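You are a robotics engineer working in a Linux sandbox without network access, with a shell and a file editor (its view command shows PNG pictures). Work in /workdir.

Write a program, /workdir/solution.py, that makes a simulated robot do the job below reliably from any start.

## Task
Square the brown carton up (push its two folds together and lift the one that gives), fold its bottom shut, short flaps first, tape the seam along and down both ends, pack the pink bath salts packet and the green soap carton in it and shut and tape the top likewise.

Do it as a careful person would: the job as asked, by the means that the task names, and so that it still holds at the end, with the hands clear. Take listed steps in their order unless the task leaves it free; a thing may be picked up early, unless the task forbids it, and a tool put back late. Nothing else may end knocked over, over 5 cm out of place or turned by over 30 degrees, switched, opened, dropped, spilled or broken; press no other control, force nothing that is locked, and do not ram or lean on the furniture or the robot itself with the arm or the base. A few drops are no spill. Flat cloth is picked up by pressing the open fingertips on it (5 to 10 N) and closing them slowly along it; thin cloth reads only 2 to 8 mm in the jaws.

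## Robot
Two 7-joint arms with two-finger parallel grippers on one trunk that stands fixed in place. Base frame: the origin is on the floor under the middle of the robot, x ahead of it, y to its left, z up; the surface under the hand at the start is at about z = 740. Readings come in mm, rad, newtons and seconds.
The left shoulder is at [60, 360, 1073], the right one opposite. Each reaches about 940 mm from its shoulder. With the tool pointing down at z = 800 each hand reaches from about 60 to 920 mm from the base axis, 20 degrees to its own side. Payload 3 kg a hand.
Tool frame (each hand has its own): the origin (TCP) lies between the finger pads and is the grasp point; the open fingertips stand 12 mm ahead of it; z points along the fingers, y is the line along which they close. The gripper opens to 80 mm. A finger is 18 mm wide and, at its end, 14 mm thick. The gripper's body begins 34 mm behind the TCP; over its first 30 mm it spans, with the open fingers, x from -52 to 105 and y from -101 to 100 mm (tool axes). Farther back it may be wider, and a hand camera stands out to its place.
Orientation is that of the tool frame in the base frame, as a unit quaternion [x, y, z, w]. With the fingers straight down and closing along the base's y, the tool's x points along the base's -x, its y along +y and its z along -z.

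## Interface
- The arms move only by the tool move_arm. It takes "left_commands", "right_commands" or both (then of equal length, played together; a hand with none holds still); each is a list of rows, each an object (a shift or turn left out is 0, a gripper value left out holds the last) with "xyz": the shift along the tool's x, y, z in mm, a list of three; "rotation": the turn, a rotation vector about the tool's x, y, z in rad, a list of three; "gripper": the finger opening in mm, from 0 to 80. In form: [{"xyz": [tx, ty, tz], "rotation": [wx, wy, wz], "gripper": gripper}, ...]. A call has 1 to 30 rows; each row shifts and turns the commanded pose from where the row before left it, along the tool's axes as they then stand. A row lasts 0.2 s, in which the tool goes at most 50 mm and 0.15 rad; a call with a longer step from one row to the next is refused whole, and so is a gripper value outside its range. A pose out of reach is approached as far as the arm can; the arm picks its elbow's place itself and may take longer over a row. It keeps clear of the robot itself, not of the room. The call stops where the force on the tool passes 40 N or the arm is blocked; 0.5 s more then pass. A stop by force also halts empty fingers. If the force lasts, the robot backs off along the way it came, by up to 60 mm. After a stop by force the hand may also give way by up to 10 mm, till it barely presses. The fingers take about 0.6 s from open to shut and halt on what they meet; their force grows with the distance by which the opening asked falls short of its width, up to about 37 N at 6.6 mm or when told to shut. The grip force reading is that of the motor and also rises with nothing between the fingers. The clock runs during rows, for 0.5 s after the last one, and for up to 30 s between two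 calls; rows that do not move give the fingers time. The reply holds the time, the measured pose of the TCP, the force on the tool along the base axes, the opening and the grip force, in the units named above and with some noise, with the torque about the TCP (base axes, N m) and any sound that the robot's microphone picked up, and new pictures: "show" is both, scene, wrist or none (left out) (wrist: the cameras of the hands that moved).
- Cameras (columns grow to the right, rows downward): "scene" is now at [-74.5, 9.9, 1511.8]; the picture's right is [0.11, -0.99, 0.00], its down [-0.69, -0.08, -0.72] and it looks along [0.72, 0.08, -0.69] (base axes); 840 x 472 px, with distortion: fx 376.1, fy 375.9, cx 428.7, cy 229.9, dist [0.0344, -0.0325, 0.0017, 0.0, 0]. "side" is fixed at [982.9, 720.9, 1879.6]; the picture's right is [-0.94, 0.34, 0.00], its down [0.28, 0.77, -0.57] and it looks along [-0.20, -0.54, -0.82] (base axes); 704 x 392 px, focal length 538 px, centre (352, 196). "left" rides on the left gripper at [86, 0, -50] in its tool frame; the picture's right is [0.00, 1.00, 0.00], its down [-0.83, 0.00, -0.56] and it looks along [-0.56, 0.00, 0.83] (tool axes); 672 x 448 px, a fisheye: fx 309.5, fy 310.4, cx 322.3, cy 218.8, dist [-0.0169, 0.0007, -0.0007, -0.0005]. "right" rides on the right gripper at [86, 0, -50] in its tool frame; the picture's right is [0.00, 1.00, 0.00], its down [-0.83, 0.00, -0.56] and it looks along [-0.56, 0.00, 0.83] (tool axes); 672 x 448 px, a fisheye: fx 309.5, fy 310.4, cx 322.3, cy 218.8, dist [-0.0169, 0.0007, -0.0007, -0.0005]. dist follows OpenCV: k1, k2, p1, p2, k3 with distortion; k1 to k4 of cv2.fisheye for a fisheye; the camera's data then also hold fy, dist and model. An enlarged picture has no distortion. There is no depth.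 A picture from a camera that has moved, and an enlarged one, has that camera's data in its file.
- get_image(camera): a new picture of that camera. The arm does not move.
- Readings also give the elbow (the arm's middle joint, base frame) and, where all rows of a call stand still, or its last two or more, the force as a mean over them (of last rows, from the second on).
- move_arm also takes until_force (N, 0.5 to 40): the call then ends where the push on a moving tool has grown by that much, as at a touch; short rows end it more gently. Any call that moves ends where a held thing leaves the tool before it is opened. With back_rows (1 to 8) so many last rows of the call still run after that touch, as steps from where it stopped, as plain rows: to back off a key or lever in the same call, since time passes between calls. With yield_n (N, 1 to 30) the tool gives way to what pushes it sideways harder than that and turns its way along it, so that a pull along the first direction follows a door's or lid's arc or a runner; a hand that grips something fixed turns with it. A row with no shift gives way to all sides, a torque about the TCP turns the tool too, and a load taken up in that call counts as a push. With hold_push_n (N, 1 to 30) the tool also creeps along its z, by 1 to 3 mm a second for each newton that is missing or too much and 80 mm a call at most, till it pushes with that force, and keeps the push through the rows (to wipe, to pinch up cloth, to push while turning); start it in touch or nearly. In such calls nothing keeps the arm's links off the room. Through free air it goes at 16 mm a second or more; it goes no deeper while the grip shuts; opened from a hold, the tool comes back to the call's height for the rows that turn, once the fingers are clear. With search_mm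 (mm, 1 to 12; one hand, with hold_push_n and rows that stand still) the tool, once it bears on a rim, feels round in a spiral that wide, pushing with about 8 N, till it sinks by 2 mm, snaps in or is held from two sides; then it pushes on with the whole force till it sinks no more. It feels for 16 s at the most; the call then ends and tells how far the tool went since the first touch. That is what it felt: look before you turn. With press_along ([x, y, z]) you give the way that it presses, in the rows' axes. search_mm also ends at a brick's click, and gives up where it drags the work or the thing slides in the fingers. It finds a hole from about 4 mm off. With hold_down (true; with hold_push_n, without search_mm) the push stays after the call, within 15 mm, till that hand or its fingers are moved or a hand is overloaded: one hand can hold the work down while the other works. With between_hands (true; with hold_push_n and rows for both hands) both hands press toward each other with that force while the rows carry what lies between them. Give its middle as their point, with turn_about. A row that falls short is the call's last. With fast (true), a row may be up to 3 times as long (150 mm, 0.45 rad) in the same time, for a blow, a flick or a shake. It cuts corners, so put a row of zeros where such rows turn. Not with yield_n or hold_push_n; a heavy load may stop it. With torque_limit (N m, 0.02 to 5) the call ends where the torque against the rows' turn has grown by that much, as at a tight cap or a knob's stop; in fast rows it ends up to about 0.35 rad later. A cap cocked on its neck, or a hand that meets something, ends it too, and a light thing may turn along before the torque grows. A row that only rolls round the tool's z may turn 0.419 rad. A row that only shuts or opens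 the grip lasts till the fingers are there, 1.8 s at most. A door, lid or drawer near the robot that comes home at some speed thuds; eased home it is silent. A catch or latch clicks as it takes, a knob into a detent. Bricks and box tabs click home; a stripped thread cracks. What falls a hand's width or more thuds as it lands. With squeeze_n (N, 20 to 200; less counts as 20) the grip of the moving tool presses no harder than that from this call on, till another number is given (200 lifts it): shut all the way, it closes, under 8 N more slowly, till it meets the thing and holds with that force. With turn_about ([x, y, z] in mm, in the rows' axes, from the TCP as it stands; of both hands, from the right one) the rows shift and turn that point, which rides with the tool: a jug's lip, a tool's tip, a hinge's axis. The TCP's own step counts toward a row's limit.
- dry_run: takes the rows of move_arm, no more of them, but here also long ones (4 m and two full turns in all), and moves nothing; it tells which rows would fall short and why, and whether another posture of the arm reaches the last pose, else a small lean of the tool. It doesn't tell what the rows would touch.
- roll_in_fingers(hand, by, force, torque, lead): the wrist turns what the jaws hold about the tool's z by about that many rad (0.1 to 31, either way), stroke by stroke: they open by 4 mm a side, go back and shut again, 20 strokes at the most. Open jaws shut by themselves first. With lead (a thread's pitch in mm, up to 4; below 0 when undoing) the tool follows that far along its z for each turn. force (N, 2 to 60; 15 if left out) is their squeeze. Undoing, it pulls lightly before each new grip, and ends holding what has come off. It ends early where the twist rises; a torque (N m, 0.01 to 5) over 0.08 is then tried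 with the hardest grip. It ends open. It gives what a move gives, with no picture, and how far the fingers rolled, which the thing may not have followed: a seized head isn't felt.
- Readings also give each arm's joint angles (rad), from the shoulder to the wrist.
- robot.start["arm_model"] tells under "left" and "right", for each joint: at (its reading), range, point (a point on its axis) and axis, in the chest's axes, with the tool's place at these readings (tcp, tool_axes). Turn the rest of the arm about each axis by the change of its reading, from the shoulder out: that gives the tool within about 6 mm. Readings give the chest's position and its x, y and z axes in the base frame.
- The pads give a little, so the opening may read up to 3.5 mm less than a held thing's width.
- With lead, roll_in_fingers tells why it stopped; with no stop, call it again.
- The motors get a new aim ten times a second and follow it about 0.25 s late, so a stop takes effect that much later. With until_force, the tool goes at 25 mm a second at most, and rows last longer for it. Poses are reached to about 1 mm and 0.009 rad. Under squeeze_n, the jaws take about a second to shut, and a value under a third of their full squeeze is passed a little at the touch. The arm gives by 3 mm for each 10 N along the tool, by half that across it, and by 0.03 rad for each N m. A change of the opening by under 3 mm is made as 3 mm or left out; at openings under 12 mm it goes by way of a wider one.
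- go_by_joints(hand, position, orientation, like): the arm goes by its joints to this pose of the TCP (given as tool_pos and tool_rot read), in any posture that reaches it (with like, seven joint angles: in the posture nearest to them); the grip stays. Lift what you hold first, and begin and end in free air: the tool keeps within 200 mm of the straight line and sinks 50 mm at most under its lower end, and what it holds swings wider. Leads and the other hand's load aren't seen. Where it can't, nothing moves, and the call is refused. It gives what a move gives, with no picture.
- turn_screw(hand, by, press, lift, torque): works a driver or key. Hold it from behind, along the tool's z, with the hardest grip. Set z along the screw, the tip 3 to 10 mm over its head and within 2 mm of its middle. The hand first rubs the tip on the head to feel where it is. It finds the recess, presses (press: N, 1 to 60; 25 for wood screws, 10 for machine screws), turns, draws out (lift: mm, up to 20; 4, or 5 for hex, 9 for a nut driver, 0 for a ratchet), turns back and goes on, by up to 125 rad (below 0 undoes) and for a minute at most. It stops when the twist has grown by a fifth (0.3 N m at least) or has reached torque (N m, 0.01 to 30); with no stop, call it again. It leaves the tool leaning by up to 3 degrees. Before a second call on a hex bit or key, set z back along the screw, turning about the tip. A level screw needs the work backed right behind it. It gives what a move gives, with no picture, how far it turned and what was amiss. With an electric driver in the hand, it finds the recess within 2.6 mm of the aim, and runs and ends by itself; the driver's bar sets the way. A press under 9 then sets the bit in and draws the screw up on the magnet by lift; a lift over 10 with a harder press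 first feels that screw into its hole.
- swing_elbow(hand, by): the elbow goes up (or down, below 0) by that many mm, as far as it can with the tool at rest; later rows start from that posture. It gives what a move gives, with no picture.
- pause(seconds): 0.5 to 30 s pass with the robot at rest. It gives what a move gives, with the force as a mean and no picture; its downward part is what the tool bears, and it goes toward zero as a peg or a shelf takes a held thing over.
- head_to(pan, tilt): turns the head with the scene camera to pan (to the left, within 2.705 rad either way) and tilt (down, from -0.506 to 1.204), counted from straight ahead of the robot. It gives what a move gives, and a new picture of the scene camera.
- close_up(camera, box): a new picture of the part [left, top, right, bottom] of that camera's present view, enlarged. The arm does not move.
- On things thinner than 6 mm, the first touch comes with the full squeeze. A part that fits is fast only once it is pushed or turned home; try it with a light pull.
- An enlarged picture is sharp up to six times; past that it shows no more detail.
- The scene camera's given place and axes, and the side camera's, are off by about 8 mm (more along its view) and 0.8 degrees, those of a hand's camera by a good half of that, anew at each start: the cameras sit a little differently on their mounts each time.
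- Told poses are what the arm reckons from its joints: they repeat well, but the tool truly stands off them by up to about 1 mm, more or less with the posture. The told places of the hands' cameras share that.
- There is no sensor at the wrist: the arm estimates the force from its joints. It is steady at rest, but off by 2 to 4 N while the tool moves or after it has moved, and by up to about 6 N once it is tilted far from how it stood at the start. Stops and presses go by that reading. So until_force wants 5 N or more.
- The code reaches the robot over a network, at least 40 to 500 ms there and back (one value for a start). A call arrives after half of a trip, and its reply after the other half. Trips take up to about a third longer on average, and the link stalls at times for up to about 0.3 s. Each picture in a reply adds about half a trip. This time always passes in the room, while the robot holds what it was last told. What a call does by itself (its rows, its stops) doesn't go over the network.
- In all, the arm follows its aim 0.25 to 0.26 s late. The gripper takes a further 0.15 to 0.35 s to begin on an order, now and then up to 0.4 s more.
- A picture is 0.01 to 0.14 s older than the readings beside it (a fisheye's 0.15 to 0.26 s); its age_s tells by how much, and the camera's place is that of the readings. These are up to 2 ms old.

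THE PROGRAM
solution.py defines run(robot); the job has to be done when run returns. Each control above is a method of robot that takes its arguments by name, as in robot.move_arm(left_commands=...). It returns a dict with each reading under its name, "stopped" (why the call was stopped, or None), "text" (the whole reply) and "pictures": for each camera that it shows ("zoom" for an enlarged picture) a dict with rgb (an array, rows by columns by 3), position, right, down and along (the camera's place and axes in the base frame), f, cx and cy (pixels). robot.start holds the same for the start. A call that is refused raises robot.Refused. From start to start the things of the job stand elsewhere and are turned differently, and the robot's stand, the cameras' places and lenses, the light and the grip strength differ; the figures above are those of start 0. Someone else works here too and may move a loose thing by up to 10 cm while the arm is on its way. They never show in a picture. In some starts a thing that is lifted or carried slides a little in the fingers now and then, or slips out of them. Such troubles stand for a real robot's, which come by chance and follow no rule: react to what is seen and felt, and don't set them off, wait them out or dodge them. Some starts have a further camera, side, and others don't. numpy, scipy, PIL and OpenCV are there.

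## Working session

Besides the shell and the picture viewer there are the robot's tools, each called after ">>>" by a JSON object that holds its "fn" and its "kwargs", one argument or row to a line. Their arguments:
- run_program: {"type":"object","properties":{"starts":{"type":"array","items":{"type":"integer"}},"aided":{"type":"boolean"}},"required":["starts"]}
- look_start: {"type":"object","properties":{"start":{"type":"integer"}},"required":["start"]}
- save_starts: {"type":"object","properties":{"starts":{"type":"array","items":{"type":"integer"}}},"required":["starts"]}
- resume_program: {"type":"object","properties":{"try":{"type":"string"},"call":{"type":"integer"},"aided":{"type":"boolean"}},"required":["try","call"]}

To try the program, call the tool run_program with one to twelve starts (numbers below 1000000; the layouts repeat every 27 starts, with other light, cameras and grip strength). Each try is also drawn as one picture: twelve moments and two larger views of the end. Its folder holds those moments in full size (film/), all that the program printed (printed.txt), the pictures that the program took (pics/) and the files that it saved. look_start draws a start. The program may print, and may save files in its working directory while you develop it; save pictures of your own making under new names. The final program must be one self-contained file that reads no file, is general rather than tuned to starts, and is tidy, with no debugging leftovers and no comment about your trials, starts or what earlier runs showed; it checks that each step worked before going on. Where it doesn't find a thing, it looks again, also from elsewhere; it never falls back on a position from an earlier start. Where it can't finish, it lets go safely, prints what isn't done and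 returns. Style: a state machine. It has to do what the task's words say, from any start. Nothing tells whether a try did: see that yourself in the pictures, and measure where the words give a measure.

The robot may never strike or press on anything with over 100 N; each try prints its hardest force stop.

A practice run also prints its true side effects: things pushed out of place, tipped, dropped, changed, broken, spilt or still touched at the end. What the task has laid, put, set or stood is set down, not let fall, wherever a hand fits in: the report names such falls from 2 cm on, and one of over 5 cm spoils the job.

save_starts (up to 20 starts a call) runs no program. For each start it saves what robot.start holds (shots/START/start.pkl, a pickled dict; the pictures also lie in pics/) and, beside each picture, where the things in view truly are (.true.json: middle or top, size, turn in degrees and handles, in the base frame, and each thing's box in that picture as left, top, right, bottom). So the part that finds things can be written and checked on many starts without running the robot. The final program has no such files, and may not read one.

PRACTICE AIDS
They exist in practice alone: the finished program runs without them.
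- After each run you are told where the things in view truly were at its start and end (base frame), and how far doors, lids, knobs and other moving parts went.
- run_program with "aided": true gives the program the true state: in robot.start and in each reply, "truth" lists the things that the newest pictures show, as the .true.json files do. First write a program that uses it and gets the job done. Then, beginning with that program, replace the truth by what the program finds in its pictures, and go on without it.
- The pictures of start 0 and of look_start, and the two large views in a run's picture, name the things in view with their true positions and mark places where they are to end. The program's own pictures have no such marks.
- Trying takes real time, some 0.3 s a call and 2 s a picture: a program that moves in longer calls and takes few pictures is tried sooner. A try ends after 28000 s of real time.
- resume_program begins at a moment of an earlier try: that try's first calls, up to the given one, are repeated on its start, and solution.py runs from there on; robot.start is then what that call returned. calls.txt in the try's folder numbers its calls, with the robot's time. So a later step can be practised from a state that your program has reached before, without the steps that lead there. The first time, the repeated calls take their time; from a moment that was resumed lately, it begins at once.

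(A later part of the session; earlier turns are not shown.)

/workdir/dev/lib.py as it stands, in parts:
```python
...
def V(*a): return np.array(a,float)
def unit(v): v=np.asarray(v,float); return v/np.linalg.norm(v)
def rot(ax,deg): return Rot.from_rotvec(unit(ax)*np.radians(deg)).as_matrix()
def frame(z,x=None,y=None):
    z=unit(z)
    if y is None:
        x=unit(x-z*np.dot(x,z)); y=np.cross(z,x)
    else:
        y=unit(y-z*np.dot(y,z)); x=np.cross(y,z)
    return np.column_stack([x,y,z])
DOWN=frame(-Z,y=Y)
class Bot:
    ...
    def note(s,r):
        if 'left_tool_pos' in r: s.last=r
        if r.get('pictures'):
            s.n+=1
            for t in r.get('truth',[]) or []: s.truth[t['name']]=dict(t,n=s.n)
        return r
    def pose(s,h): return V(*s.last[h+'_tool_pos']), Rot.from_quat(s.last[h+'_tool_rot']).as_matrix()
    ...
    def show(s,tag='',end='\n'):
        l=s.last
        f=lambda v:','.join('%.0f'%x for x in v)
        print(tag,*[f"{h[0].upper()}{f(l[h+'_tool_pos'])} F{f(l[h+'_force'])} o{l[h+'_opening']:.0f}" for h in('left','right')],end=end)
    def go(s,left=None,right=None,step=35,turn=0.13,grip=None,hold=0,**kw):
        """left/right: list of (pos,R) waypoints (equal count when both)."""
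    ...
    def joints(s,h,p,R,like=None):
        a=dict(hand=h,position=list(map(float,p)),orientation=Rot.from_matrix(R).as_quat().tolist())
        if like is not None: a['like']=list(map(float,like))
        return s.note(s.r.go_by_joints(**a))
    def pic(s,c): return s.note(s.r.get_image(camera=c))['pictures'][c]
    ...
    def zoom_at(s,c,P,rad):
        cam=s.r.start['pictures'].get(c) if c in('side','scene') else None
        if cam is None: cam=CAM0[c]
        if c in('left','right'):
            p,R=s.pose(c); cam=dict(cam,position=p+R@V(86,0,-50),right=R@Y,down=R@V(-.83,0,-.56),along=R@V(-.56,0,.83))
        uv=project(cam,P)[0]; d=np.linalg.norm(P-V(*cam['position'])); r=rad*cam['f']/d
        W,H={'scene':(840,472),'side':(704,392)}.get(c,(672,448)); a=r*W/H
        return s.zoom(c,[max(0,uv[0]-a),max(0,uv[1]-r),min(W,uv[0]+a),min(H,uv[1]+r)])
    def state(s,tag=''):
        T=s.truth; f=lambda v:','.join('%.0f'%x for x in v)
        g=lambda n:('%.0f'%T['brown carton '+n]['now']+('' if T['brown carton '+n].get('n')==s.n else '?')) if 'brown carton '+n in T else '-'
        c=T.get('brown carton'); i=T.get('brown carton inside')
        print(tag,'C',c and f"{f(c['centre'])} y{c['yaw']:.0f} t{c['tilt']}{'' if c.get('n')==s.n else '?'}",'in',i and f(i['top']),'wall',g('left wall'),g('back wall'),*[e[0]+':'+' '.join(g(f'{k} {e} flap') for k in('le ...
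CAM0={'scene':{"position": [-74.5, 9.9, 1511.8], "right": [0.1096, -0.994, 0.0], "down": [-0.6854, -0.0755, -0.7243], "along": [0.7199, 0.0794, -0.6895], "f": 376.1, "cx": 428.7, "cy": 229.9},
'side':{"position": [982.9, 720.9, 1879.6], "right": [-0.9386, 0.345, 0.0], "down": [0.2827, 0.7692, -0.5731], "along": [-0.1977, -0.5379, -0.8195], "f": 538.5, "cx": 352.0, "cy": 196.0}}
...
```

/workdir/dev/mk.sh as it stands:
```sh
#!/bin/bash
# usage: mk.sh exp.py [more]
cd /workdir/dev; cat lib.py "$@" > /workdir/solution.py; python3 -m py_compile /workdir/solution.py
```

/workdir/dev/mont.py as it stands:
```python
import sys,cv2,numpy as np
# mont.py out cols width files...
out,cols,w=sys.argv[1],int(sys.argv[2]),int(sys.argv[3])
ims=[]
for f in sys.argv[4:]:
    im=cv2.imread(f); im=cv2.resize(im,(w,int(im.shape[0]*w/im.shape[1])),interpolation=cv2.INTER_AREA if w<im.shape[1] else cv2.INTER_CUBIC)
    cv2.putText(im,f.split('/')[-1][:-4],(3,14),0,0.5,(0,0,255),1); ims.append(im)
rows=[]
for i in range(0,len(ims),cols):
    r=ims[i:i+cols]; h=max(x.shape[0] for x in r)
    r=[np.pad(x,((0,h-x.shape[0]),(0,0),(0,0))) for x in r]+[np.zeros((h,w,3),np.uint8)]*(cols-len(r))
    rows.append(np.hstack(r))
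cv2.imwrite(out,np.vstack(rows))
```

View /tmp/m.png

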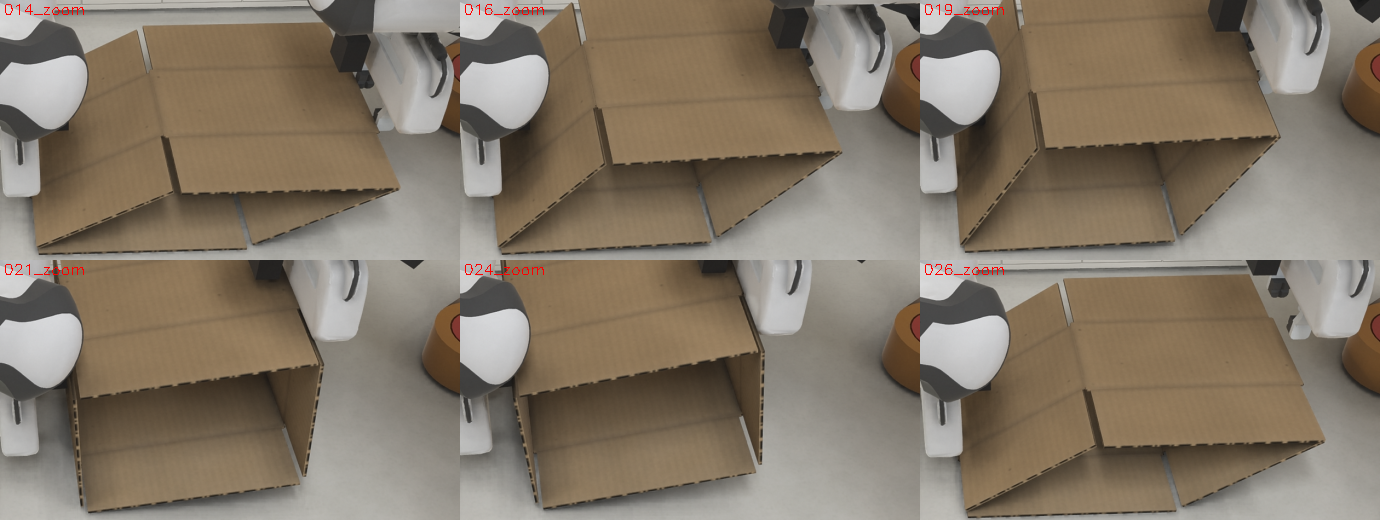

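```bash
cd /workdir/dev; cat > kin.py <<'EOF'
class Kin:
    def __init__(s,model,chest):
        s.at=V(*model['at']); s.lo,s.hi=np.array(model['range']).T
        s.pt=np.array(model['point'])+chest; s.ax=np.array([unit(a) for a in model['axis']])
        s.tcp=V(*model['tcp'])+chest; s.R0=Rot.from_matrix(np.array(model['tool_axes']).T).as_matrix()
    def fk(s,q):
        R=np.eye(3); t=np.zeros(3); P=[];A=[]
        for Q,p,a in zip(Rot.from_rotvec(s.ax*(q-s.at)[:,None]).as_matrix(),s.pt,s.ax):
            P.append(R@p+t); A.append(R@a); t=t+R@(p-Q@p); R=R@Q
        return R@s.tcp+t,R@s.R0,np.array(P),np.array(A)
    def ik(s,p,R,q0,it=60,rest=None):
        q=np.array(q0,float)
        for i in range(it):
            pp,RR,P,A=s.fk(q)
            e=np.r_[(p-pp)/300,Rot.from_matrix(R@RR.T).as_rotvec()]
            if np.linalg.norm(e)<1e-3 and i>=8: break
            J=np.vstack([np.cross(A,pp-P).T/300,A.T])
            Ji=J.T@np.linalg.inv(J@J.T+1e-3*np.eye(6))
            g=0.02*(1/(q-s.lo+0.05)**2-1/(s.hi-q+0.05)**2)
            if rest is not None: g=g+0.2*(rest-q)
            d=Ji@e+(np.eye(7)-np.linalg.pinv(J)@J)@np.clip(g,-.2,.2)*(i<it-10)
            q=np.clip(q+d*min(1,0.4/np.abs(d).max()),s.lo+0.02,s.hi-0.02)
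        return q,np.linalg.norm(e)<5e-3
    def margin(s,q): return np.minimum(q-s.lo,s.hi-q).min()
EOF
cat > off.py <<'EOF'
import pickle
exec(open('/workdir/dev/lib.py').read()); exec(open('/workdir/dev/kin.py').read())
S=pickle.load(open('/workdir/shots/2/start.pkl','rb'))
K={h:Kin(S['arm_model'][h],V(0,0,1073)) for h in('left','right')}
def sols(h,p,R,n=30):
    k=K[h]; rng=np.random.default_rng(0); out=[]
    for i in range(n):
        q0=k.at if i==0 else np.clip(k.at+rng.normal(size=7)*V(.6,.4,.6,.3,1.5,.7,1.5),k.lo,k.hi)
        q,ok=k.ik(p,R,q0)
        if ok and all(np.abs(q-o).max()>0.6 for o in out): out.append(q)
    return out
def rep(h,p,R,n=12):
    for q in sols(h,p,R,n): print(h,np.round(q,2).tolist(),'m %.2f'%K[h].margin(q),'elbow',K[h].fk(q)[2][3],'wrist',K[h].fk(q)[2][4])
EOF
cat > /tmp/t.py <<'EOF'
exec(open('/workdir/dev/off.py').read())
print(K['right'].fk(V(-0.002, 0.077, 0.4, 2.429, 1.881, 1.306, -1.852))[0], K['right'].fk(K['right'].at)[0])
for s in (1,-1):
    R=frame(rot(Y,25)@X,x=s*Y)
    print('pinch',s); rep('right',V(600,-280,835),R); rep('right',V(500,-200,835),R); rep('left',V(600,-250,835),R)
EOF
python3 /tmp/t.py
```

```text
[ 480.8   -0.3 1050.1] [ 618.5 -318.2 1038.3]
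pinch 1
right [0.51, 0.26, -0.03, 2.66, -2.6, 0.94, -1.69] m 0.26 elbow [ 201.  -284.3 1357.7] wrist [ 349.2 -210.4 1001.7]
left [1.01, 1.04, -0.07, 1.27, -1.56, 0.81, 0.61] m 0.69 elbow [ 231.7   97.1 1162.8] wrist [ 433.7 -177.8  968.1]
left [-1.57, -1.34, 2.17, 1.35, -0.5, 0.36, 0.28] m 0.39 elbow [ 128.3   41.9 1101.5] wrist [ 422.6 -165.4  944.4]
left [1.59, 1.36, -1.0, 1.35, -0.43, 0.35, 0.24] m 0.37 elbow [ 123.9   40.5 1095.8] wrist [ 421.2 -164.5  941.3]
pinch -1
right [0.21, 0.26, 0.25, 2.67, -2.61, 0.97, 1.39] m 0.25 elbow [ 211.6 -307.  1357.4] wrist [ 348.9 -215.8 1000.9]
right [1.33, 0.38, -0.78, 2.63, -2.59, 0.8, 1.69] m 0.27 elbow [ 157.3 -205.9 1344. ] wrist [ 349.3 -189.5 1001.8]
left [1.03, 1.04, -0.11, 1.27, -1.53, 0.79, -2.53] m 0.69 elbow [ 228.5   94.9 1162.4] wrist [ 433.6 -177.9  968. ]
```

```bash
cd /workdir/dev; cat >> lib.py <<'EOF'
def square(b,A,ex,top=80,dbg=None):
    eu=np.cross(Z,ex)
    def hands(th,tilt_extra,press):
        a=np.radians(th); 
        psi=np.degrees(np.arctan2(150*np.sin(a),210+150*np.cos(a)))
        t=min(psi+tilt_extra,27); Q=rot(eu,-t); tr=np.radians(t)
        RL=Q@frame(-Z,x=-ex); RR=Q@frame(-Z,x=ex)
        h=0.5+3*np.cos(tr)+15*np.sin(tr)
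        xl=0 if th<15 else min(max((h-4)/np.tan(a)-4/np.sin(a),-4),2)
        pl=A+ex*(xl+press/2)+Z*h-RL@V(-9,0,9)
        c=A+Z*4+rot(eu,-tilt_extra)@(ex*(210+150*np.cos(a))+Z*150*np.sin(a))
        pr=c+Q@ex*(3*np.sin(a)-press/2)-RR@V(-9,0,4)
        return (pl,RL),(pr,RR)
    (pl,RL),(pr,RR)=hands(2,-0.8,-24); pr[2]=753
    b.go(left=[(pl+Z*150,RL),(pl+Z*20,RL)],right=[(pr+Z*150,RR),(pr+Z*20,RR)],grip={'left':50,'right':50})
    b.go(left=(pl,RL),right=(pr,RR),step=8,hold=2)
    b.go(left=(pl+ex*18,RL),right=(pr-ex*18,RR),step=4,hold=2); b.show('touch')
    for th,te,pr in ((2,4,8),(2,5,8),(8,4,8),(20,2,4),(40,1,2),(60,1,0),(top,1,0)):
        l,r=hands(th,te,pr); b.go(left=l,right=r,step=8,turn=0.04,hold=2)
        if dbg: dbg(th)
    l,r=hands(30,1,-10);l2,r2=hands(55,1,0)
    b.go(left=[(None,None),(None,None)],right=[r2,r],step=10)
    b.go(left=(b.pose('left')[0]-ex*20+Z*30,None),right=(b.pose('right')[0]+ex*30+Z*30,None),step=10)
EOF
cat > e4.py <<'EOF'
def run(robot):
    b=Bot(robot)
    t=b.truth['brown carton']; C=V(*t['centre']); C[2]=740; ex=rot(Z,t['yaw'])@X; eu=np.cross(Z,ex)
    def st(k):
        b.show(k,''); b.zoom_at('scene',C+ex*60+Z*70,170); b.state()
    square(b,C-105*ex,ex,dbg=st)
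    b.go(left=(V(560,200,1000),DOWN),right=(V(560,-480,1000),DOWN))
    st('free')
    print(b.truth['brown carton back bottom flap'])
EOF
./mk.sh kin.py e4.py
```

```text
(no output)
```

>>> {"fn": "run_program", "kwargs": {
  "starts": [2],
  "aided": true
}}

```text
start 2: the program ran to its end; ended at 36 s after 21 calls; force stops 0; side effects: none; picture: runs/010_start2/film.png
truly, at the start (base frame, mm): brown carton middle [705.0, -175.0, 742.0], turned -90.0 degrees; pink bath salts packet middle [881.0, 32.0, 761.0], turned -58.0 degrees; brown carton inside top [660.0, -175.0, 818.0], turned -90.0 degrees; green soap carton middle [578.0, 64.0, 756.0], turned 20.0 degrees; brown carton back bottom flap middle [616.0, -325.0, 751.0], turned to 0.0 degrees (shut 90.0, open 0.0); brown carton right bottom flap middle [620.0, -355.0, 744.0], turned to -0.0 degrees (shut 90.0, open 0.0); brown carton back wall middle [705.0, -325.0, 751.0], turned to 178.0 degrees (shut 90.0, open 0.0); brown carton front bottom flap middle [616.0, -175.0, 742.0], turned to 0.0 degrees (shut 90.0, open 0.0); brown carton back top flap middle [794.0, -325.0, 751.0], turned to 0.0 degrees (shut 90.0, open 0.0); brown carton left bottom flap middle [620.0, -145.0, 748.0], turned to 0.0 degrees (shut 90.0, open 0.0); brown carton left wall middle [705.0, -145.0, 748.0], turned to 2.0 degrees (shut 90.0, open 0.0); brown carton front top flap middle [794.0, -175.0, 742.0], turned to 0.0 degrees (shut 90.0, open 0.0); brown carton left top flap middle [790.0, -145.0, 748.0], turned to 0.0 degrees (shut 90.0, open 0.0); red tape gun middle [744.0, -586.0, 769.0], turned 10.0 degrees
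truly, at the end (base frame, mm): brown carton middle [703.0, -180.0, 742.0], turned -90.0 degrees; pink bath salts packet middle [881.0, 32.0, 761.0], turned -58.0 degrees; brown carton inside top [659.0, -180.0, 818.0], turned -90.0 degrees; green soap carton middle [578.0, 64.0, 756.0], turned 20.0 degrees; brown carton back bottom flap middle [615.0, -306.0, 828.0], turned to -0.0 degrees (shut 90.0, open 0.0); brown carton right bottom flap middle [619.0, -349.0, 783.0], turned to -0.0 degrees (shut 90.0, open 0.0); brown carton back wall middle [704.0, -306.0, 828.0], turned to 146.9 degrees (shut 90.0, open 0.0); brown carton right wall middle [704.0, -349.0, 783.0], turned to 33.1 degrees (shut 90.0, open 0.0); red tape gun middle [744.0, -586.0, 769.0], turned 10.0 degrees; brown carton back top flap middle [793.0, -305.0, 828.0], turned to -0.0 degrees (shut 90.0, open 0.0); brown carton right top flap middle [789.0, -349.0, 783.0], turned to -0.0 degrees (shut 90.0, open 0.0); brown carton front bottom flap middle [614.0, -181.0, 742.0], turned to 0.2 degrees (shut 90.0, open 0.0); brown carton left bottom flap middle [618.0, -137.0, 786.0], turned to -0.0 degrees (shut 90.0, open 0.0); brown carton left wall middle [703.0, -137.0, 786.0], turned to 33.2 degrees (shut 90.0, open 0.0)
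truly, parts that move: brown carton back bottom flap turns from 90 (shut) to 0 (open) degrees: 0 at the start, 0 to 0 on the way, -0 at the end; brown carton right bottom flap turns from 90 (shut) to 0 (open) degrees: -0 at the start, -0 to -0 on the way, -0 at the end; brown carton back wall turns from 90 (shut) to 0 (open) degrees: 178 at the start, 93.3 to 178 on the way, 146.9 at the end; brown carton front bottom flap turns from 90 (shut) to 0 (open) degrees: 0 at the start, 0 to 0.2 on the way, 0.2 at the end; brown carton back top flap turns from 90 (shut) to 0 (open) degrees: 0 at the start, 0 to 0 on the way, -0 at the end; brown carton left bottom flap turns from 90 (shut) to 0 (open) degrees: 0 at the start, 0 to 0 on the way, -0 at the end; brown carton left wall turns from 90 (shut) to 0 (open) degrees: 2 at the start, 2 to 86.7 on the way, 33.2 at the end; brown carton front top flap turns from 90 (shut) to 0 (open) degrees: 0 at the start, 0 to 0.1 on the way, 0.1 at the end
touch L706,-61,753 F-0,12,0 o50 R705,-439,753 F-1,-14,-0 o50
2 L707,-60,753 F2,19,1 o50 R704,-437,779 F-1,-20,-1 o50 C 706,-175,750 y-90 t4 in 661,-169,826 wall 2 178 b:0 -0 0 0 t:0 - 0 0
2 L706,-61,753 F2,26,2 o50 R705,-435,787 F-2,-24,1 o50 C 705,-176,742 y-90 t0 in 661,-176,819 wall 15 165 b:-0 -0 0 -0 t:-0 - 0 -0
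8 L706,-61,753 F4,30,3 o50 R706,-433,796 F-0,-26,4 o50 C 705,-176,743 y-90 t0 in 661,-177,819 wall 18 162 b:-0 -0 0 -0 t:-0 - 0 -0
20 L704,-61,754 F3,24,1 o50 R705,-425,815 F-2,-25,7 o50 C 705,-176,743 y-90 t1 in 660,-178,820 wall 26 154 b:-0 -0 0 -0 t:-0 - 0 -0
40 L704,-59,754 F3,20,-2 o50 R705,-398,855 F-3,-20,12 o50 C 705,-176,744 y-90 t1 in 660,-179,821 wall 46 134 b:-0 -0 0 -0 t:-0 - 0 -0
60 L704,-60,755 F1,16,0 o50 R705,-356,888 F-4,-11,12 o50 C 705,-179,745 y-90 t2 in 660,-182,822 wall 67 113 b:-0 -0 0 -0 t:-0 - 0 -0
80 L704,-58,755 F2,7,2 o50 R704,-312,902 F-3,-9,6 o50 C 704,-183,746 y-90 t2 in 659,-187,822 wall 87 93 b:-0 -0 0 -0 t:-0 - 0 -0
free L559,201,999 F-0,-1,-1 o50 R559,-479,999 F-2,0,-1 o50 C 703,-180,742 y-90 t0 in 659,-180,818 wall 33 147 b:-0 -0 0 -0 t:-0? - 0? -0
{'name': 'brown carton back bottom flap', 'centre': [615.0, -306.0, 828.0], 'handles': [[585.0, -340.0, 828.0]], 'moves': 'turns', 'axis': [0.0, -1.0, 0.0], 'pivot': [653.0, -306.0, 828.0], 'now': -0.0, 'shut_open': [90.0, 0.0], 'n': 9}
```

```bash
cd /workdir/dev; cat > /tmp/t.py <<'EOF'
exec(open('/workdir/dev/off.py').read())
k=K['right']
for P in (V(600,-300,830),V(500,-300,830),V(600,-150,830),V(520,-150,830)):
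  for az in (0,20,40,60):
    o=[]
    for pitch in (20,35,50):
        R=rot(Z,az)@frame(rot(Y,pitch)@X,x=-Y)
        q=k.at.copy(); p0,R0,_,_=k.fk(q); R0=rot(Z,90)@DOWN
        w=Rot.from_matrix(R@R0.T).as_rotvec()
        for f in np.linspace(0,1,8): q,ok=k.ik(p0+(P-p0)*f,Rot.from_rotvec(w*f).as_matrix()@R0,q)
        o.append(f"{ok} {k.margin(q):.2f} {np.round(q,1)}")
    print(P,az,*o)
EOF
python3 /tmp/t.py
```

```text
[ 600. -300.  830.] 0 False 0.02 [ 1.4  1.5 -1.   2.6  0.2 -0.6 -0.3] False 0.02 [ 0.7  0.7 -0.5  2.6  0.  -0.6 -1.1] False 0.02 [ 0.5  0.6 -0.4  2.5 -0.1 -0.6 -1.2]
[ 600. -300.  830.] 20 False 0.02 [-1.2  1.5  1.   2.6 -0.2 -0.6 -2.9] False 0.02 [-0.8  0.9  0.8  2.6 -0.1 -0.6 -2.3] True 0.02 [-0.6  0.6  0.7  2.5  0.2 -0.6 -2.2]
[ 600. -300.  830.] 40 False 0.02 [ 1.3  1.3 -1.2  2.5  2.8  1.7 -3.6] True 0.02 [ 1.4  1.2 -1.3  2.5  2.5  1.4 -3.6] True 0.02 [ 1.3  0.9 -1.2  2.4  2.1  1.  -3.6]
[ 600. -300.  830.] 60 False 0.02 [ 1.2  1.6 -1.2  2.4  2.8  2.1 -3.6] False 0.02 [ 1.3  1.5 -1.3  2.4  2.5  1.9 -3.6] True 0.36 [-1.   0.8  1.   2.4  0.4  0.1 -3.3]
[ 500. -300.  830.] 0 False 0.02 [-0.   0.3  0.2  2.8 -2.8  1.1  1.5] False 0.02 [ 1.1  0.7 -0.7  2.9  0.1 -0.6 -0.9] False 0.02 [ 0.8  0.5 -0.6  2.8 -0.  -0.6 -1.2]
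[ 500. -300.  830.] 20 False 0.02 [ 1.6  1.  -1.1  2.8  2.8  1.3 -3.6] False 0.02 [ 1.8  1.2 -1.2  2.8  2.8  1.1 -3.4] True 0.33 [ 1.8  1.1 -1.3  2.7  2.4  0.9 -3.3]
[ 500. -300.  830.] 40 False 0.02 [ 1.5  1.2 -1.1  2.8  2.8  1.8 -3.6] True 0.02 [ 1.6  1.3 -1.3  2.8  2.7  1.6 -3.6] True 0.02 [ 1.6  1.  -1.3  2.7  2.3  1.2 -3.6]
[ 500. -300.  830.] 60 False 0.02 [ 1.4  1.6 -1.2  2.7  2.8  2.3 -3.6] False 0.02 [ 1.5  1.6 -1.3  2.7  2.7  2.1 -3.6] False 0.02 [ 0.3  0.2 -0.2  2.6  1.7  0.6 -3.6]
[ 600. -150.  830.] 0 True 0.28 [ 0.3  0.5  0.1  2.3 -2.6  1.   1.3] True 0.39 [ 0.3  0.4  0.1  2.2 -2.5  0.6  1.2] True 0.11 [ 1.3  0.9 -1.   2.4 -0.7 -0.5 -0.1]
[ 600. -150.  830.] 20 False 0.02 [ 0.6  0.8 -0.2  2.6  0.1 -0.6 -1.4] False 0.02 [ 0.5  0.7 -0.1  2.5  0.  -0.6 -1.5] True 0.04 [ 0.5  0.6 -0.1  2.4 -0.1 -0.5 -1.4]
[ 600. -150.  830.] 40 False 0.02 [ 1.6  1.2 -1.1  2.4  2.8  1.3 -3.6] False 0.02 [-0.6  0.9  0.8  2.4 -0.1 -0.6 -2.4] True 0.12 [-0.5  0.8  0.9  2.4  0.4 -0.5 -2.6]
[ 600. -150.  830.] 60 False 0.02 [ 1.5  1.4 -1.2  2.4  2.8  1.7 -3.6] True 0.02 [ 1.5  1.3 -1.3  2.3  2.5  1.5 -3.6] True 0.42 [-0.7  0.8  1.   2.3  0.6 -0.2 -3.2]
[ 520. -150.  830.] 0 True 0.34 [ 0.3  0.4  0.3  2.6 -2.5  1.1  1.3] True 0.42 [ 0.3  0.3  0.2  2.5 -2.4  0.7  1.2] True 0.62 [ 0.4  0.3  0.   2.4 -2.2  0.3  1. ]
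[ 520. -150.  830.] 20 False 0.02 [ 1.6  1.1 -0.8  2.8  0.2 -0.6 -0.6] False 0.02 [ 0.8  0.6 -0.4  2.7  0.1 -0.6 -1.3] False 0.02 [ 0.7  0.5 -0.2  2.7  0.  -0.6 -1.4]
[ 520. -150.  830.] 40 False 0.02 [ 1.8  1.1 -1.1  2.7  2.8  1.3 -3.6] True 0.09 [ 1.9  1.2 -1.2  2.6  2.8  1.1 -3.4] True 0.29 [ 1.8  1.  -1.3  2.5  2.3  0.9 -3.4]
[ 520. -150.  830.] 60 False 0.02 [ 1.7  1.3 -1.2  2.6  2.8  1.8 -3.6] True 0.02 [ 1.8  1.3 -1.3  2.6  2.6  1.6 -3.6] True 0.02 [ 1.7  1.  -1.3  2.5  2.2  1.2 -3.6]
```

```bash
cd /workdir/dev; tail -8 ../runs/010_start2/calls.txt; cat > e5.py <<'EOF'
def run(robot):
    b=Bot(robot); b.note(robot.pause(seconds=0.5)); b.pic('scene')
    CAM0['scene']={a:v for a,v in b.pic('scene').items() if a!='rgb'}
    ex=-Y; eu=X; C=V(704,-183,740)
    def st(k):
        b.show(k,''); b.zoom_at('scene',C+ex*20+Z*130,190); b.state()
    pl,RL=b.pose('left'); pr,RR=b.pose('right')
    cl=pl+RL@V(-9,0,9); cr=pr+RR@V(-9,0,5)
    for d in (5,15,25,35,45,55,45,30,15,5):
        a=np.radians(d)
        l=cl+ex*(210*(1-np.cos(a))+4)+Z*210*np.sin(a)
        R1=rot(eu,-min(d,20))@RL; R2=rot(eu,0.7*d)@RR
        b.go(left=(l-R1@V(-9,0,9),R1),right=(cr-R2@V(-9,0,5),R2),step=8,turn=0.04,hold=2); st(d)
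        if b.last['stopped']: break
EOF
./mk.sh kin.py e5.py
```

```text
14 23.1 s move_arm
15 23.5 s close_up
16 26.1 s move_arm
17 26.4 s close_up
18 30.3 s move_arm
19 32.1 s move_arm
20 35.6 s move_arm
21 35.9 s close_up
```

>>> {"fn": "resume_program", "kwargs": {
  "try": "010_start2",
  "call": 16,
  "aided": true
}}

```text
start 2: the program ran to its end; ended at 57 s after 23 calls; force stops 0; side effects: none; picture: runs/011_start2/film.png
truly, at the start (base frame, mm): brown carton middle [705.0, -175.0, 742.0], turned -90.0 degrees; pink bath salts packet middle [881.0, 32.0, 761.0], turned -58.0 degrees; brown carton inside top [660.0, -175.0, 818.0], turned -90.0 degrees; green soap carton middle [578.0, 64.0, 756.0], turned 20.0 degrees; brown carton back bottom flap middle [616.0, -325.0, 751.0], turned to 0.0 degrees (shut 90.0, open 0.0); brown carton right bottom flap middle [620.0, -355.0, 744.0], turned to -0.0 degrees (shut 90.0, open 0.0); brown carton back wall middle [705.0, -325.0, 751.0], turned to 178.0 degrees (shut 90.0, open 0.0); brown carton front bottom flap middle [616.0, -175.0, 742.0], turned to 0.0 degrees (shut 90.0, open 0.0); brown carton back top flap middle [794.0, -325.0, 751.0], turned to 0.0 degrees (shut 90.0, open 0.0); brown carton left bottom flap middle [620.0, -145.0, 748.0], turned to 0.0 degrees (shut 90.0, open 0.0); brown carton left wall middle [705.0, -145.0, 748.0], turned to 2.0 degrees (shut 90.0, open 0.0); brown carton front top flap middle [794.0, -175.0, 742.0], turned to 0.0 degrees (shut 90.0, open 0.0); brown carton left top flap middle [790.0, -145.0, 748.0], turned to 0.0 degrees (shut 90.0, open 0.0); red tape gun middle [744.0, -586.0, 769.0], turned 10.0 degrees
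truly, at the end (base frame, mm): brown carton middle [703.0, -192.0, 742.0], turned -91.0 degrees; pink bath salts packet middle [881.0, 32.0, 761.0], turned -58.0 degrees; brown carton inside top [659.0, -192.0, 818.0], turned -91.0 degrees; green soap carton middle [578.0, 64.0, 756.0], turned 20.0 degrees; brown carton left wall middle [705.0, -86.0, 819.0], turned to 89.4 degrees (shut 90.0, open 0.0); brown carton right wall middle [702.0, -300.0, 819.0], turned to 89.4 degrees (shut 90.0, open 0.0); brown carton left bottom flap middle [620.0, -85.0, 819.0], turned to -0.0 degrees (shut 90.0, open 0.0); brown carton left top flap middle [790.0, -88.0, 819.0], turned to -0.0 degrees (shut 90.0, open 0.0); brown carton right top flap middle [787.0, -301.0, 818.0], turned to -0.0 degrees (shut 90.0, open 0.0); brown carton back wall middle [703.0, -194.0, 895.0], turned to 90.6 degrees (shut 90.0, open 0.0); brown carton right bottom flap middle [617.0, -299.0, 818.0], turned to -0.0 degrees (shut 90.0, open 0.0); brown carton back top flap middle [792.0, -195.0, 895.0], turned to 0.0 degrees (shut 90.0, open 0.0); brown carton back bottom flap middle [614.0, -192.0, 895.0], turned to 0.0 degrees (shut 90.0, open 0.0); brown carton front bottom flap middle [614.0, -191.0, 742.0], turned to 0.2 degrees (shut 90.0, open 0.0); brown carton front top flap middle [792.0, -194.0, 742.0], turned to 0.0 degrees (shut 90.0, open 0.0); red tape gun middle [744.0, -586.0, 769.0], turned 10.0 degrees
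truly, parts that move: brown carton back bottom flap turns from 90 (shut) to 0 (open) degrees: 0 at the start, 0 to 0 on the way, 0 at the end; brown carton right bottom flap turns from 90 (shut) to 0 (open) degrees: -0 at the start, -0 to -0 on the way, -0 at the end; brown carton back wall turns from 90 (shut) to 0 (open) degrees: 178 at the start, 45 to 178 on the way, 90.6 at the end; brown carton front bottom flap turns from 90 (shut) to 0 (open) degrees: 0 at the start, 0 to 0.2 on the way, 0.2 at the end; brown carton back top flap turns from 90 (shut) to 0 (open) degrees: 0 at the start, 0 to 0 on the way, 0 at the end; brown carton left bottom flap turns from 90 (shut) to 0 (open) degrees: 0 at the start, 0 to 0 on the way, -0 at the end; brown carton left wall turns from 90 (shut) to 0 (open) degrees: 2 at the start, 2 to 135 on the way, 89.4 at the end; brown carton front top flap turns from 90 (shut) to 0 (open) degrees: 0 at the start, 0 to 0.1 on the way, 0 at the end
5 L703,-64,770 F1,8,-3 o50 R705,-311,901 F-1,-7,5 o50 C 704,-186,754 y-90 t7 in 659,-195,830 wall 93 87 b:-0 -0 0 -0 t:-0 - 0 -0
15 L703,-71,806 F2,0,-2 o50 R704,-311,897 F-1,-0,-0 o50 C 704,-187,773 y-89 t17 in 659,-209,845 wall 103 77 b:-0 -0 0 0 t:-0 - 0 -0
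25 L704,-81,839 F1,2,-3 o50 R704,-314,899 F-2,-0,-2 o50 C 705,-191,792 y-90 t26 in 660,-224,860 wall 110 70 b:-0 -0 0 0 t:-0 -0 0 0
35 L704,-99,871 F2,2,-2 o50 R704,-315,899 F-1,-3,-2 o50 C 705,-199,808 y-90 t36 in 659,-244,870 wall 119 61 b:-0 -0 0 0 t:-0 -0 0 0
45 L704,-123,899 F1,2,-1 o50 R704,-315,898 F-2,-1,-0 o50 C 705,-211,822 y-90 t46 in 659,-266,875 wall 130 50 b:-0 -0 0 0 t:-0 -0 0 0
55 L707,-146,924 F0,12,0 o50 R704,-321,895 F-0,-11,-3 o50 C 707,-216,833 y-90 t58 in 662,-281,873 wall 135 45 b:-0 -0 0 0 t:-0 -0 0 0
45 L702,-127,898 F1,-0,-1 o50 R704,-310,899 F-1,-4,0 o50 C 703,-213,819 y-90 t48 in 659,-270,870 wall 134 46 b:-0 -0 0 0 t:-0 -0 0 0
30 L704,-90,855 F0,-0,0 o50 R704,-315,899 F-1,-0,-2 o50 C 704,-194,797 y-90 t32 in 659,-235,862 wall 115 65 b:-0 -0 0 0 t:-0 -0 0 0
15 L704,-69,806 F0,-1,-0 o50 R704,-312,900 F-2,-1,-1 o50 C 704,-185,772 y-90 t17 in 659,-207,846 wall 101 79 b:-0 -0 0 0 t:-0 -0 0 0
5 L704,-62,772 F1,-0,-0 o50 R703,-312,902 F-1,0,-2 o50 C 703,-192,742 y-91 t0 in 659,-192,818 wall 89 91 b:-0 -0 0 0 t:-0 -0? 0 0
```

```bash
cd /workdir
cat > /tmp/t.py <<'EOF'
exec(open('/workdir/dev/off.py').read())
for h,P,z in(('right',V(620,-280,865),Y),('left',V(620,-70,865),-Y)):
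    k=K[h]
    for a in (-180,-90,0,90,180):
        R=rot(Y,a)@frame(z,x=Z)
        print(h,a,[np.round(q,1).tolist() for q in sols(h,P,R,8) if abs(q[1])<1.2][:3])
EOF
python3 /tmp/t.py
```

```text
right -180 [[-0.2, 0.8, -0.0, 1.9, 1.4, 1.7, -2.7], [0.4, 1.0, -0.7, 1.9, 1.8, 2.1, -2.7]]
right -90 [[-0.3, 0.8, 0.1, 1.9, 1.3, 1.6, -1.1], [0.3, 0.9, -0.6, 1.9, 1.7, 2.0, -1.1]]
right 0 [[-0.3, 0.8, 0.0, 1.9, 1.3, 1.7, 0.5]]
right 90 [[-0.1, 0.8, -0.2, 1.9, 1.4, 1.8, 2.0]]
right 180 [[-0.2, 0.8, -0.0, 1.9, 1.4, 1.7, -2.7], [0.4, 1.0, -0.7, 1.9, 1.8, 2.1, -2.7]]
left -180 [[0.3, 0.8, 0.2, 1.7, 1.8, 1.3, -2.6]]
left -90 [[-0.1, 1.0, 0.7, 1.7, 1.5, 1.0, -1.1], [0.4, 0.8, 0.0, 1.7, 1.9, 1.3, -1.1]]
left 0 [[-0.0, 0.9, 0.5, 1.7, 1.6, 1.1, 0.5], [0.7, 0.9, -0.3, 1.8, 2.1, 1.5, 0.6]]
left 90 [[0.1, 0.9, 0.3, 1.7, 1.8, 1.2, 2.1]]
left 180 [[0.3, 0.8, 0.2, 1.7, 1.8, 1.3, -2.6]]
```

```bash
cd /workdir/dev; tail -3 ../runs/011_start2/calls.txt; head -3 ../runs/011_start2/calls.txt; cat > e6.py <<'EOF'
def run(robot):
    b=Bot(robot); b.note(robot.pause(seconds=0.5))
    CAM0['scene']={a:v for a,v in b.pic('scene').items() if a!='rgb'}
    t=b.truth['brown carton']; C=V(*t['centre']); C[2]=740; ex=rot(Z,t['yaw'])@X; eu=np.cross(Z,ex)
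    def st(k,P=None):
        b.show(k,''); b.zoom_at('scene',(C if P is None else P)+Z*130,190); b.state()
    b.go(left=(b.pose('left')[0]-ex*30+Z*20,None),right=(b.pose('right')[0]+ex*40+Z*20,None),step=10)
    M=C+Z*122
    def hands(M,ex,a,half):
        Q=rot(-ex,a)
        return (M-ex*(half+12),Q@frame(ex,x=Z)),(M+ex*(half+12),Q@frame(-ex,x=Z))
    l,r=hands(M,ex,-20,109+30)
    b.go(left=(l[0]+Z*100,None),right=(r[0]+Z*60,None),grip={'left':40,'right':40})
    b.joints('left',l[0]+Z*60,l[1],like=[0.1,0.9,0.3,1.7,1.8,1.2,0.2])
    b.joints('right',r[0]+Z*60,r[1],like=[-0.2,0.8,0,1.9,1.4,1.7,0.2])
    b.go(left=l,right=r,hold=2); b.show('near')
    l,r=hands(M,ex,-20,109-4); b.go(left=l,right=r,step=5,hold=2); st('squeeze')
    M2=V(660,-200,740+125.5); ex2=-Y
    way=[hands(M+Z*70,ex,-20,105)]+[hands(M+Z*70+(M2-M)*V(1,1,0)*f,ex2,-20+90*f,105) for f in(.25,.5,.75,1)]
    b.go(left=[w[0] for w in way],right=[w[1] for w in way],step=20,hold=2); st('turned')
    M2[0]+=0
    l,r=hands(M2+Z*1,ex2,70,105); b.go(left=l,right=r,step=10,hold=2); st('down')
    print(b.q('left'),b.q('right'))
    l,r=hands(M2+Z*1,ex2,70,140); b.go(left=l,right=r,step=10,hold=2); 
    l,r=hands(M2+Z*200,ex2,0,160); b.go(left=l,right=r); st('free')
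    print(b.truth['brown carton back wall'],b.truth['brown carton left bottom flap'])
EOF
./mk.sh kin.py e6.py
```

```text
37 54.0 s close_up
38 56.3 s move_arm
39 56.7 s close_up
1 4.3 s move_arm
2 6.2 s move_arm
3 8.4 s move_arm
```

>>> {"fn": "resume_program", "kwargs": {
  "try": "011_start2",
  "call": 38,
  "aided": true
}}

```text
start 2: the program ran to its end; ended at 86 s after 16 calls; force stops 4, the hardest at 50 N; side effects: none; picture: runs/012_start2/film.png
truly, at the start (base frame, mm): brown carton middle [705.0, -175.0, 742.0], turned -90.0 degrees; pink bath salts packet middle [881.0, 32.0, 761.0], turned -58.0 degrees; brown carton inside top [660.0, -175.0, 818.0], turned -90.0 degrees; green soap carton middle [578.0, 64.0, 756.0], turned 20.0 degrees; brown carton back bottom flap middle [616.0, -325.0, 751.0], turned to 0.0 degrees (shut 90.0, open 0.0); brown carton right bottom flap middle [620.0, -355.0, 744.0], turned to -0.0 degrees (shut 90.0, open 0.0); brown carton back wall middle [705.0, -325.0, 751.0], turned to 178.0 degrees (shut 90.0, open 0.0); brown carton front bottom flap middle [616.0, -175.0, 742.0], turned to 0.0 degrees (shut 90.0, open 0.0); brown carton back top flap middle [794.0, -325.0, 751.0], turned to 0.0 degrees (shut 90.0, open 0.0); brown carton left bottom flap middle [620.0, -145.0, 748.0], turned to 0.0 degrees (shut 90.0, open 0.0); brown carton left wall middle [705.0, -145.0, 748.0], turned to 2.0 degrees (shut 90.0, open 0.0); brown carton front top flap middle [794.0, -175.0, 742.0], turned to 0.0 degrees (shut 90.0, open 0.0); brown carton left top flap middle [790.0, -145.0, 748.0], turned to 0.0 degrees (shut 90.0, open 0.0); red tape gun middle [744.0, -586.0, 769.0], turned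 10.0 degrees
truly, at the end (base frame, mm): brown carton middle [722.0, -116.0, 742.0], turned -105.0 degrees; pink bath salts packet middle [881.0, 32.0, 761.0], turned -58.0 degrees; green soap carton middle [578.0, 64.0, 756.0], turned 20.0 degrees; brown carton back bottom flap middle [617.0, -167.0, 874.0], turned to 0.8 degrees (shut 90.0, open 0.0); brown carton back wall middle [703.0, -190.0, 874.0], turned to 120.8 degrees (shut 90.0, open 0.0); brown carton left bottom flap middle [656.0, -29.0, 809.0], turned to 1.2 degrees (shut 90.0, open 0.0); brown carton left wall middle [739.0, -49.0, 809.0], turned to 59.2 degrees (shut 90.0, open 0.0); brown carton back top flap middle [789.0, -212.0, 874.0], turned to 0.0 degrees (shut 90.0, open 0.0); brown carton right wall middle [685.0, -256.0, 807.0], turned to 59.2 degrees (shut 90.0, open 0.0); brown carton right top flap middle [768.0, -277.0, 807.0], turned to -0.0 degrees (shut 90.0, open 0.0); brown carton right bottom flap middle [603.0, -235.0, 807.0], turned to -1.2 degrees (shut 90.0, open 0.0); brown carton left top flap middle [821.0, -71.0, 809.0], turned to -0.0 degrees (shut 90.0, open 0.0); brown carton front bottom flap middle [636.0, -93.0, 742.0], turned to 0.5 degrees (shut 90.0, open 0.0); brown carton front top flap middle [808.0, -138.0, 742.0], turned to 0.1 degrees (shut 90.0, open 0.0); red tape gun middle [744.0, -586.0, 769.0], turned 10.0 degrees
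truly, parts that move: brown carton back bottom flap turns from 90 (shut) to 0 (open) degrees: 0 at the start, 0 to 1.7 on the way, 0.8 at the end; brown carton right bottom flap turns from 90 (shut) to 0 (open) degrees: -0 at the start, -1.2 to 0.2 on the way, -1.2 at the end; brown carton back wall turns from 90 (shut) to 0 (open) degrees: 178 at the start, 45 to 178 on the way, 120.8 at the end; brown carton front bottom flap turns from 90 (shut) to 0 (open) degrees: 0 at the start, 0 to 0.8 on the way, 0.5 at the end; brown carton back top flap turns from 90 (shut) to 0 (open) degrees: 0 at the start, 0 to 0 on the way, 0 at the end; brown carton left bottom flap turns from 90 (shut) to 0 (open) degrees: 0 at the start, 0 to 1.2 on the way, 1.2 at the end; brown carton left wall turns from 90 (shut) to 0 (open) degrees: 2 at the start, 2 to 135 on the way, 59.2 at the end; brown carton front top flap turns from 90 (shut) to 0 (open) degrees: 0 at the start, 0 to 0.1 on the way, 0.1 at the end
STOP row 3 (left hand): the force on the tool passed its limit a
near L706,-50,915 F0,-2,5 o40 R699,-343,891 F-0,-5,2 o40
STOP row 8 (left hand): the force on the tool passed its limit a
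squeeze L705,-70,911 F-0,-2,6 o40 R702,-326,880 F2,-4,4 o40 C 717,-152,742 y-99 t0 in None wall 77 103 b:-0 0 1 2 t:-0 -0 0 0
turned L660,-83,929 F1,0,-0 o40 R660,-317,931 F2,-4,5 o40 C 717,-152,742 y-99 t0 in None wall 76 104 b:-0 0 1 2 t:-0 -0 0 0
STOP row 5 (left hand): the force on the tool passed its limit a
down L659,-93,916 F0,1,4 o35 R661,-318,900 F2,-5,6 o40 C 720,-141,742 y-99 t0 in None wall 66 114 b:1 0 0 1 t:-0 -0 0 0
[0.1 0.9 0.4 1.6 1.7 1.1 1.8] [-0.4  0.8  0.1  1.7  1.3  1.7  1.8]
STOP row 7 (left hand): the force on the tool passed its limit a
free L660,-27,1065 F-0,-1,-1 o32 R659,-374,1064 F2,-1,4 o40 C 722,-116,742 y-105 t0 in None wall 59 121 b:1 -1 0 1 t:-0 -0 0 0
{'name': 'brown carton back wall', 'centre': [703.0, -190.0, 874.0], 'moves': 'turns', 'axis': [-0.97, 0.25, 0.0], 'pivot': [676.0, -291.0, 872.0], 'now': 120.8, 'shut_open': [90.0, 0.0], 'n': 5} {'name': 'brown carton left bottom flap', 'centre': [656.0, -29.0, 809.0], 'handles': [[624.0, -34.0, 829.0]], 'moves': 'turns', 'axis': [-0.13, -0.5, 0.86], 'pivot': [694.0, -38.0, 809.0], 'now': 1.2, 'shut_open': [90.0, 0.0], 'n': 5}
```

View /workdir/runs/012_start2/film.png

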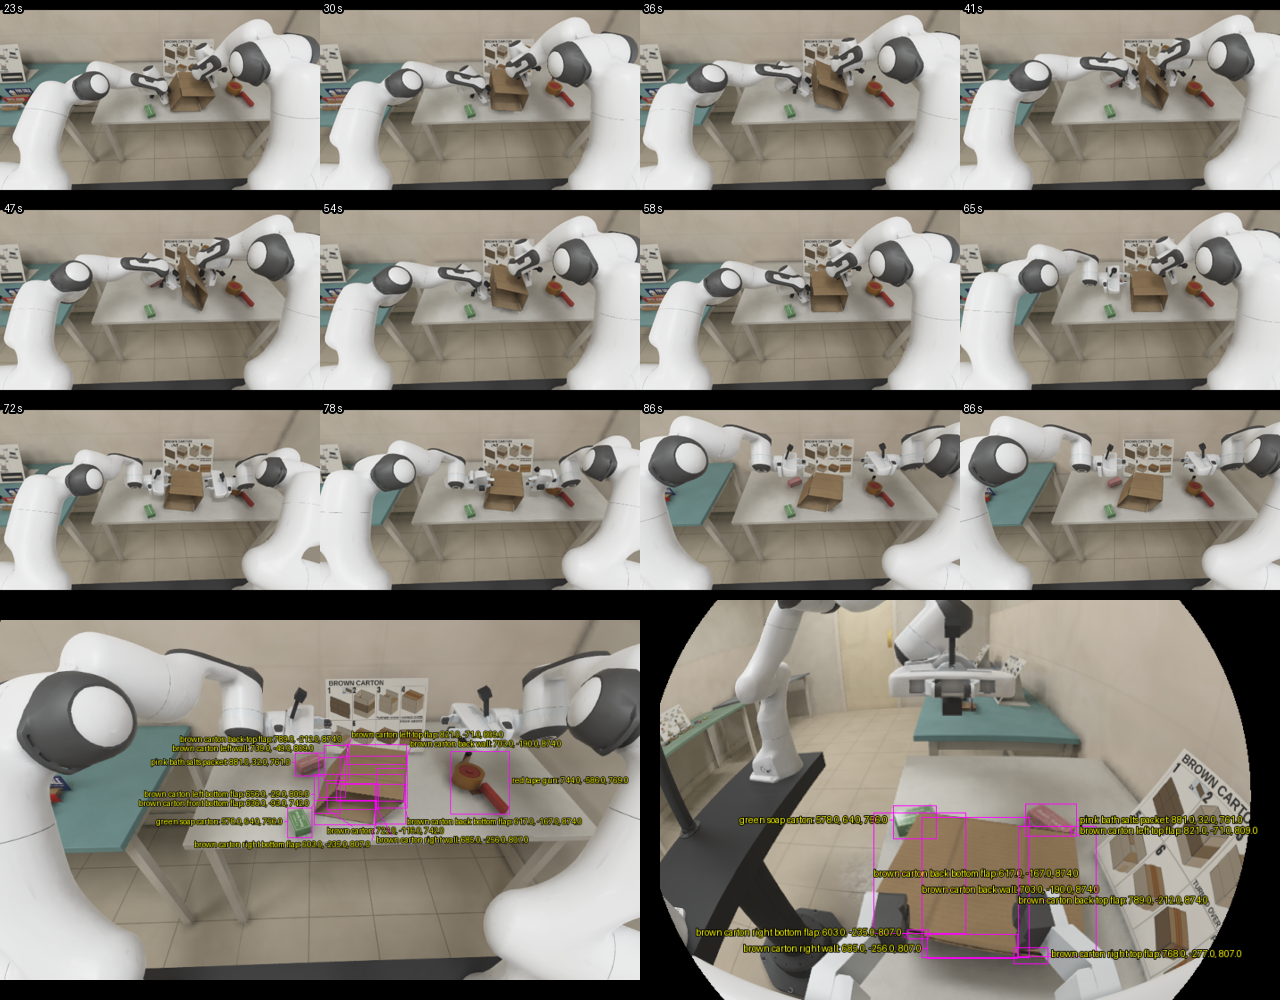

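```bash
cd /workdir/dev; python3 - <<'EOF'
s=open('e6.py').read()
a=s.index("    b.go(left=(l[0]+Z*100,None)"); e=s.index("    b.go(left=l,right=r,hold=2); b.show('near')")
s=s[:a]+"    b.go(left=[(l[0]+Z*120-ex*40,None),(l[0]+Z*120-ex*20,l[1])],right=[(r[0]+Z*120+ex*40,None),(r[0]+Z*120+ex*20,r[1])],grip={'left':40,'right':40})\n"+s[e:]
s=s.replace("    print(b.truth['brown carton back wall'],b.truth['brown carton left bottom flap'])\n","")
open('e6.py','w').write(s)
EOF
./mk.sh kin.py e6.py
```

```text
(no output)
```

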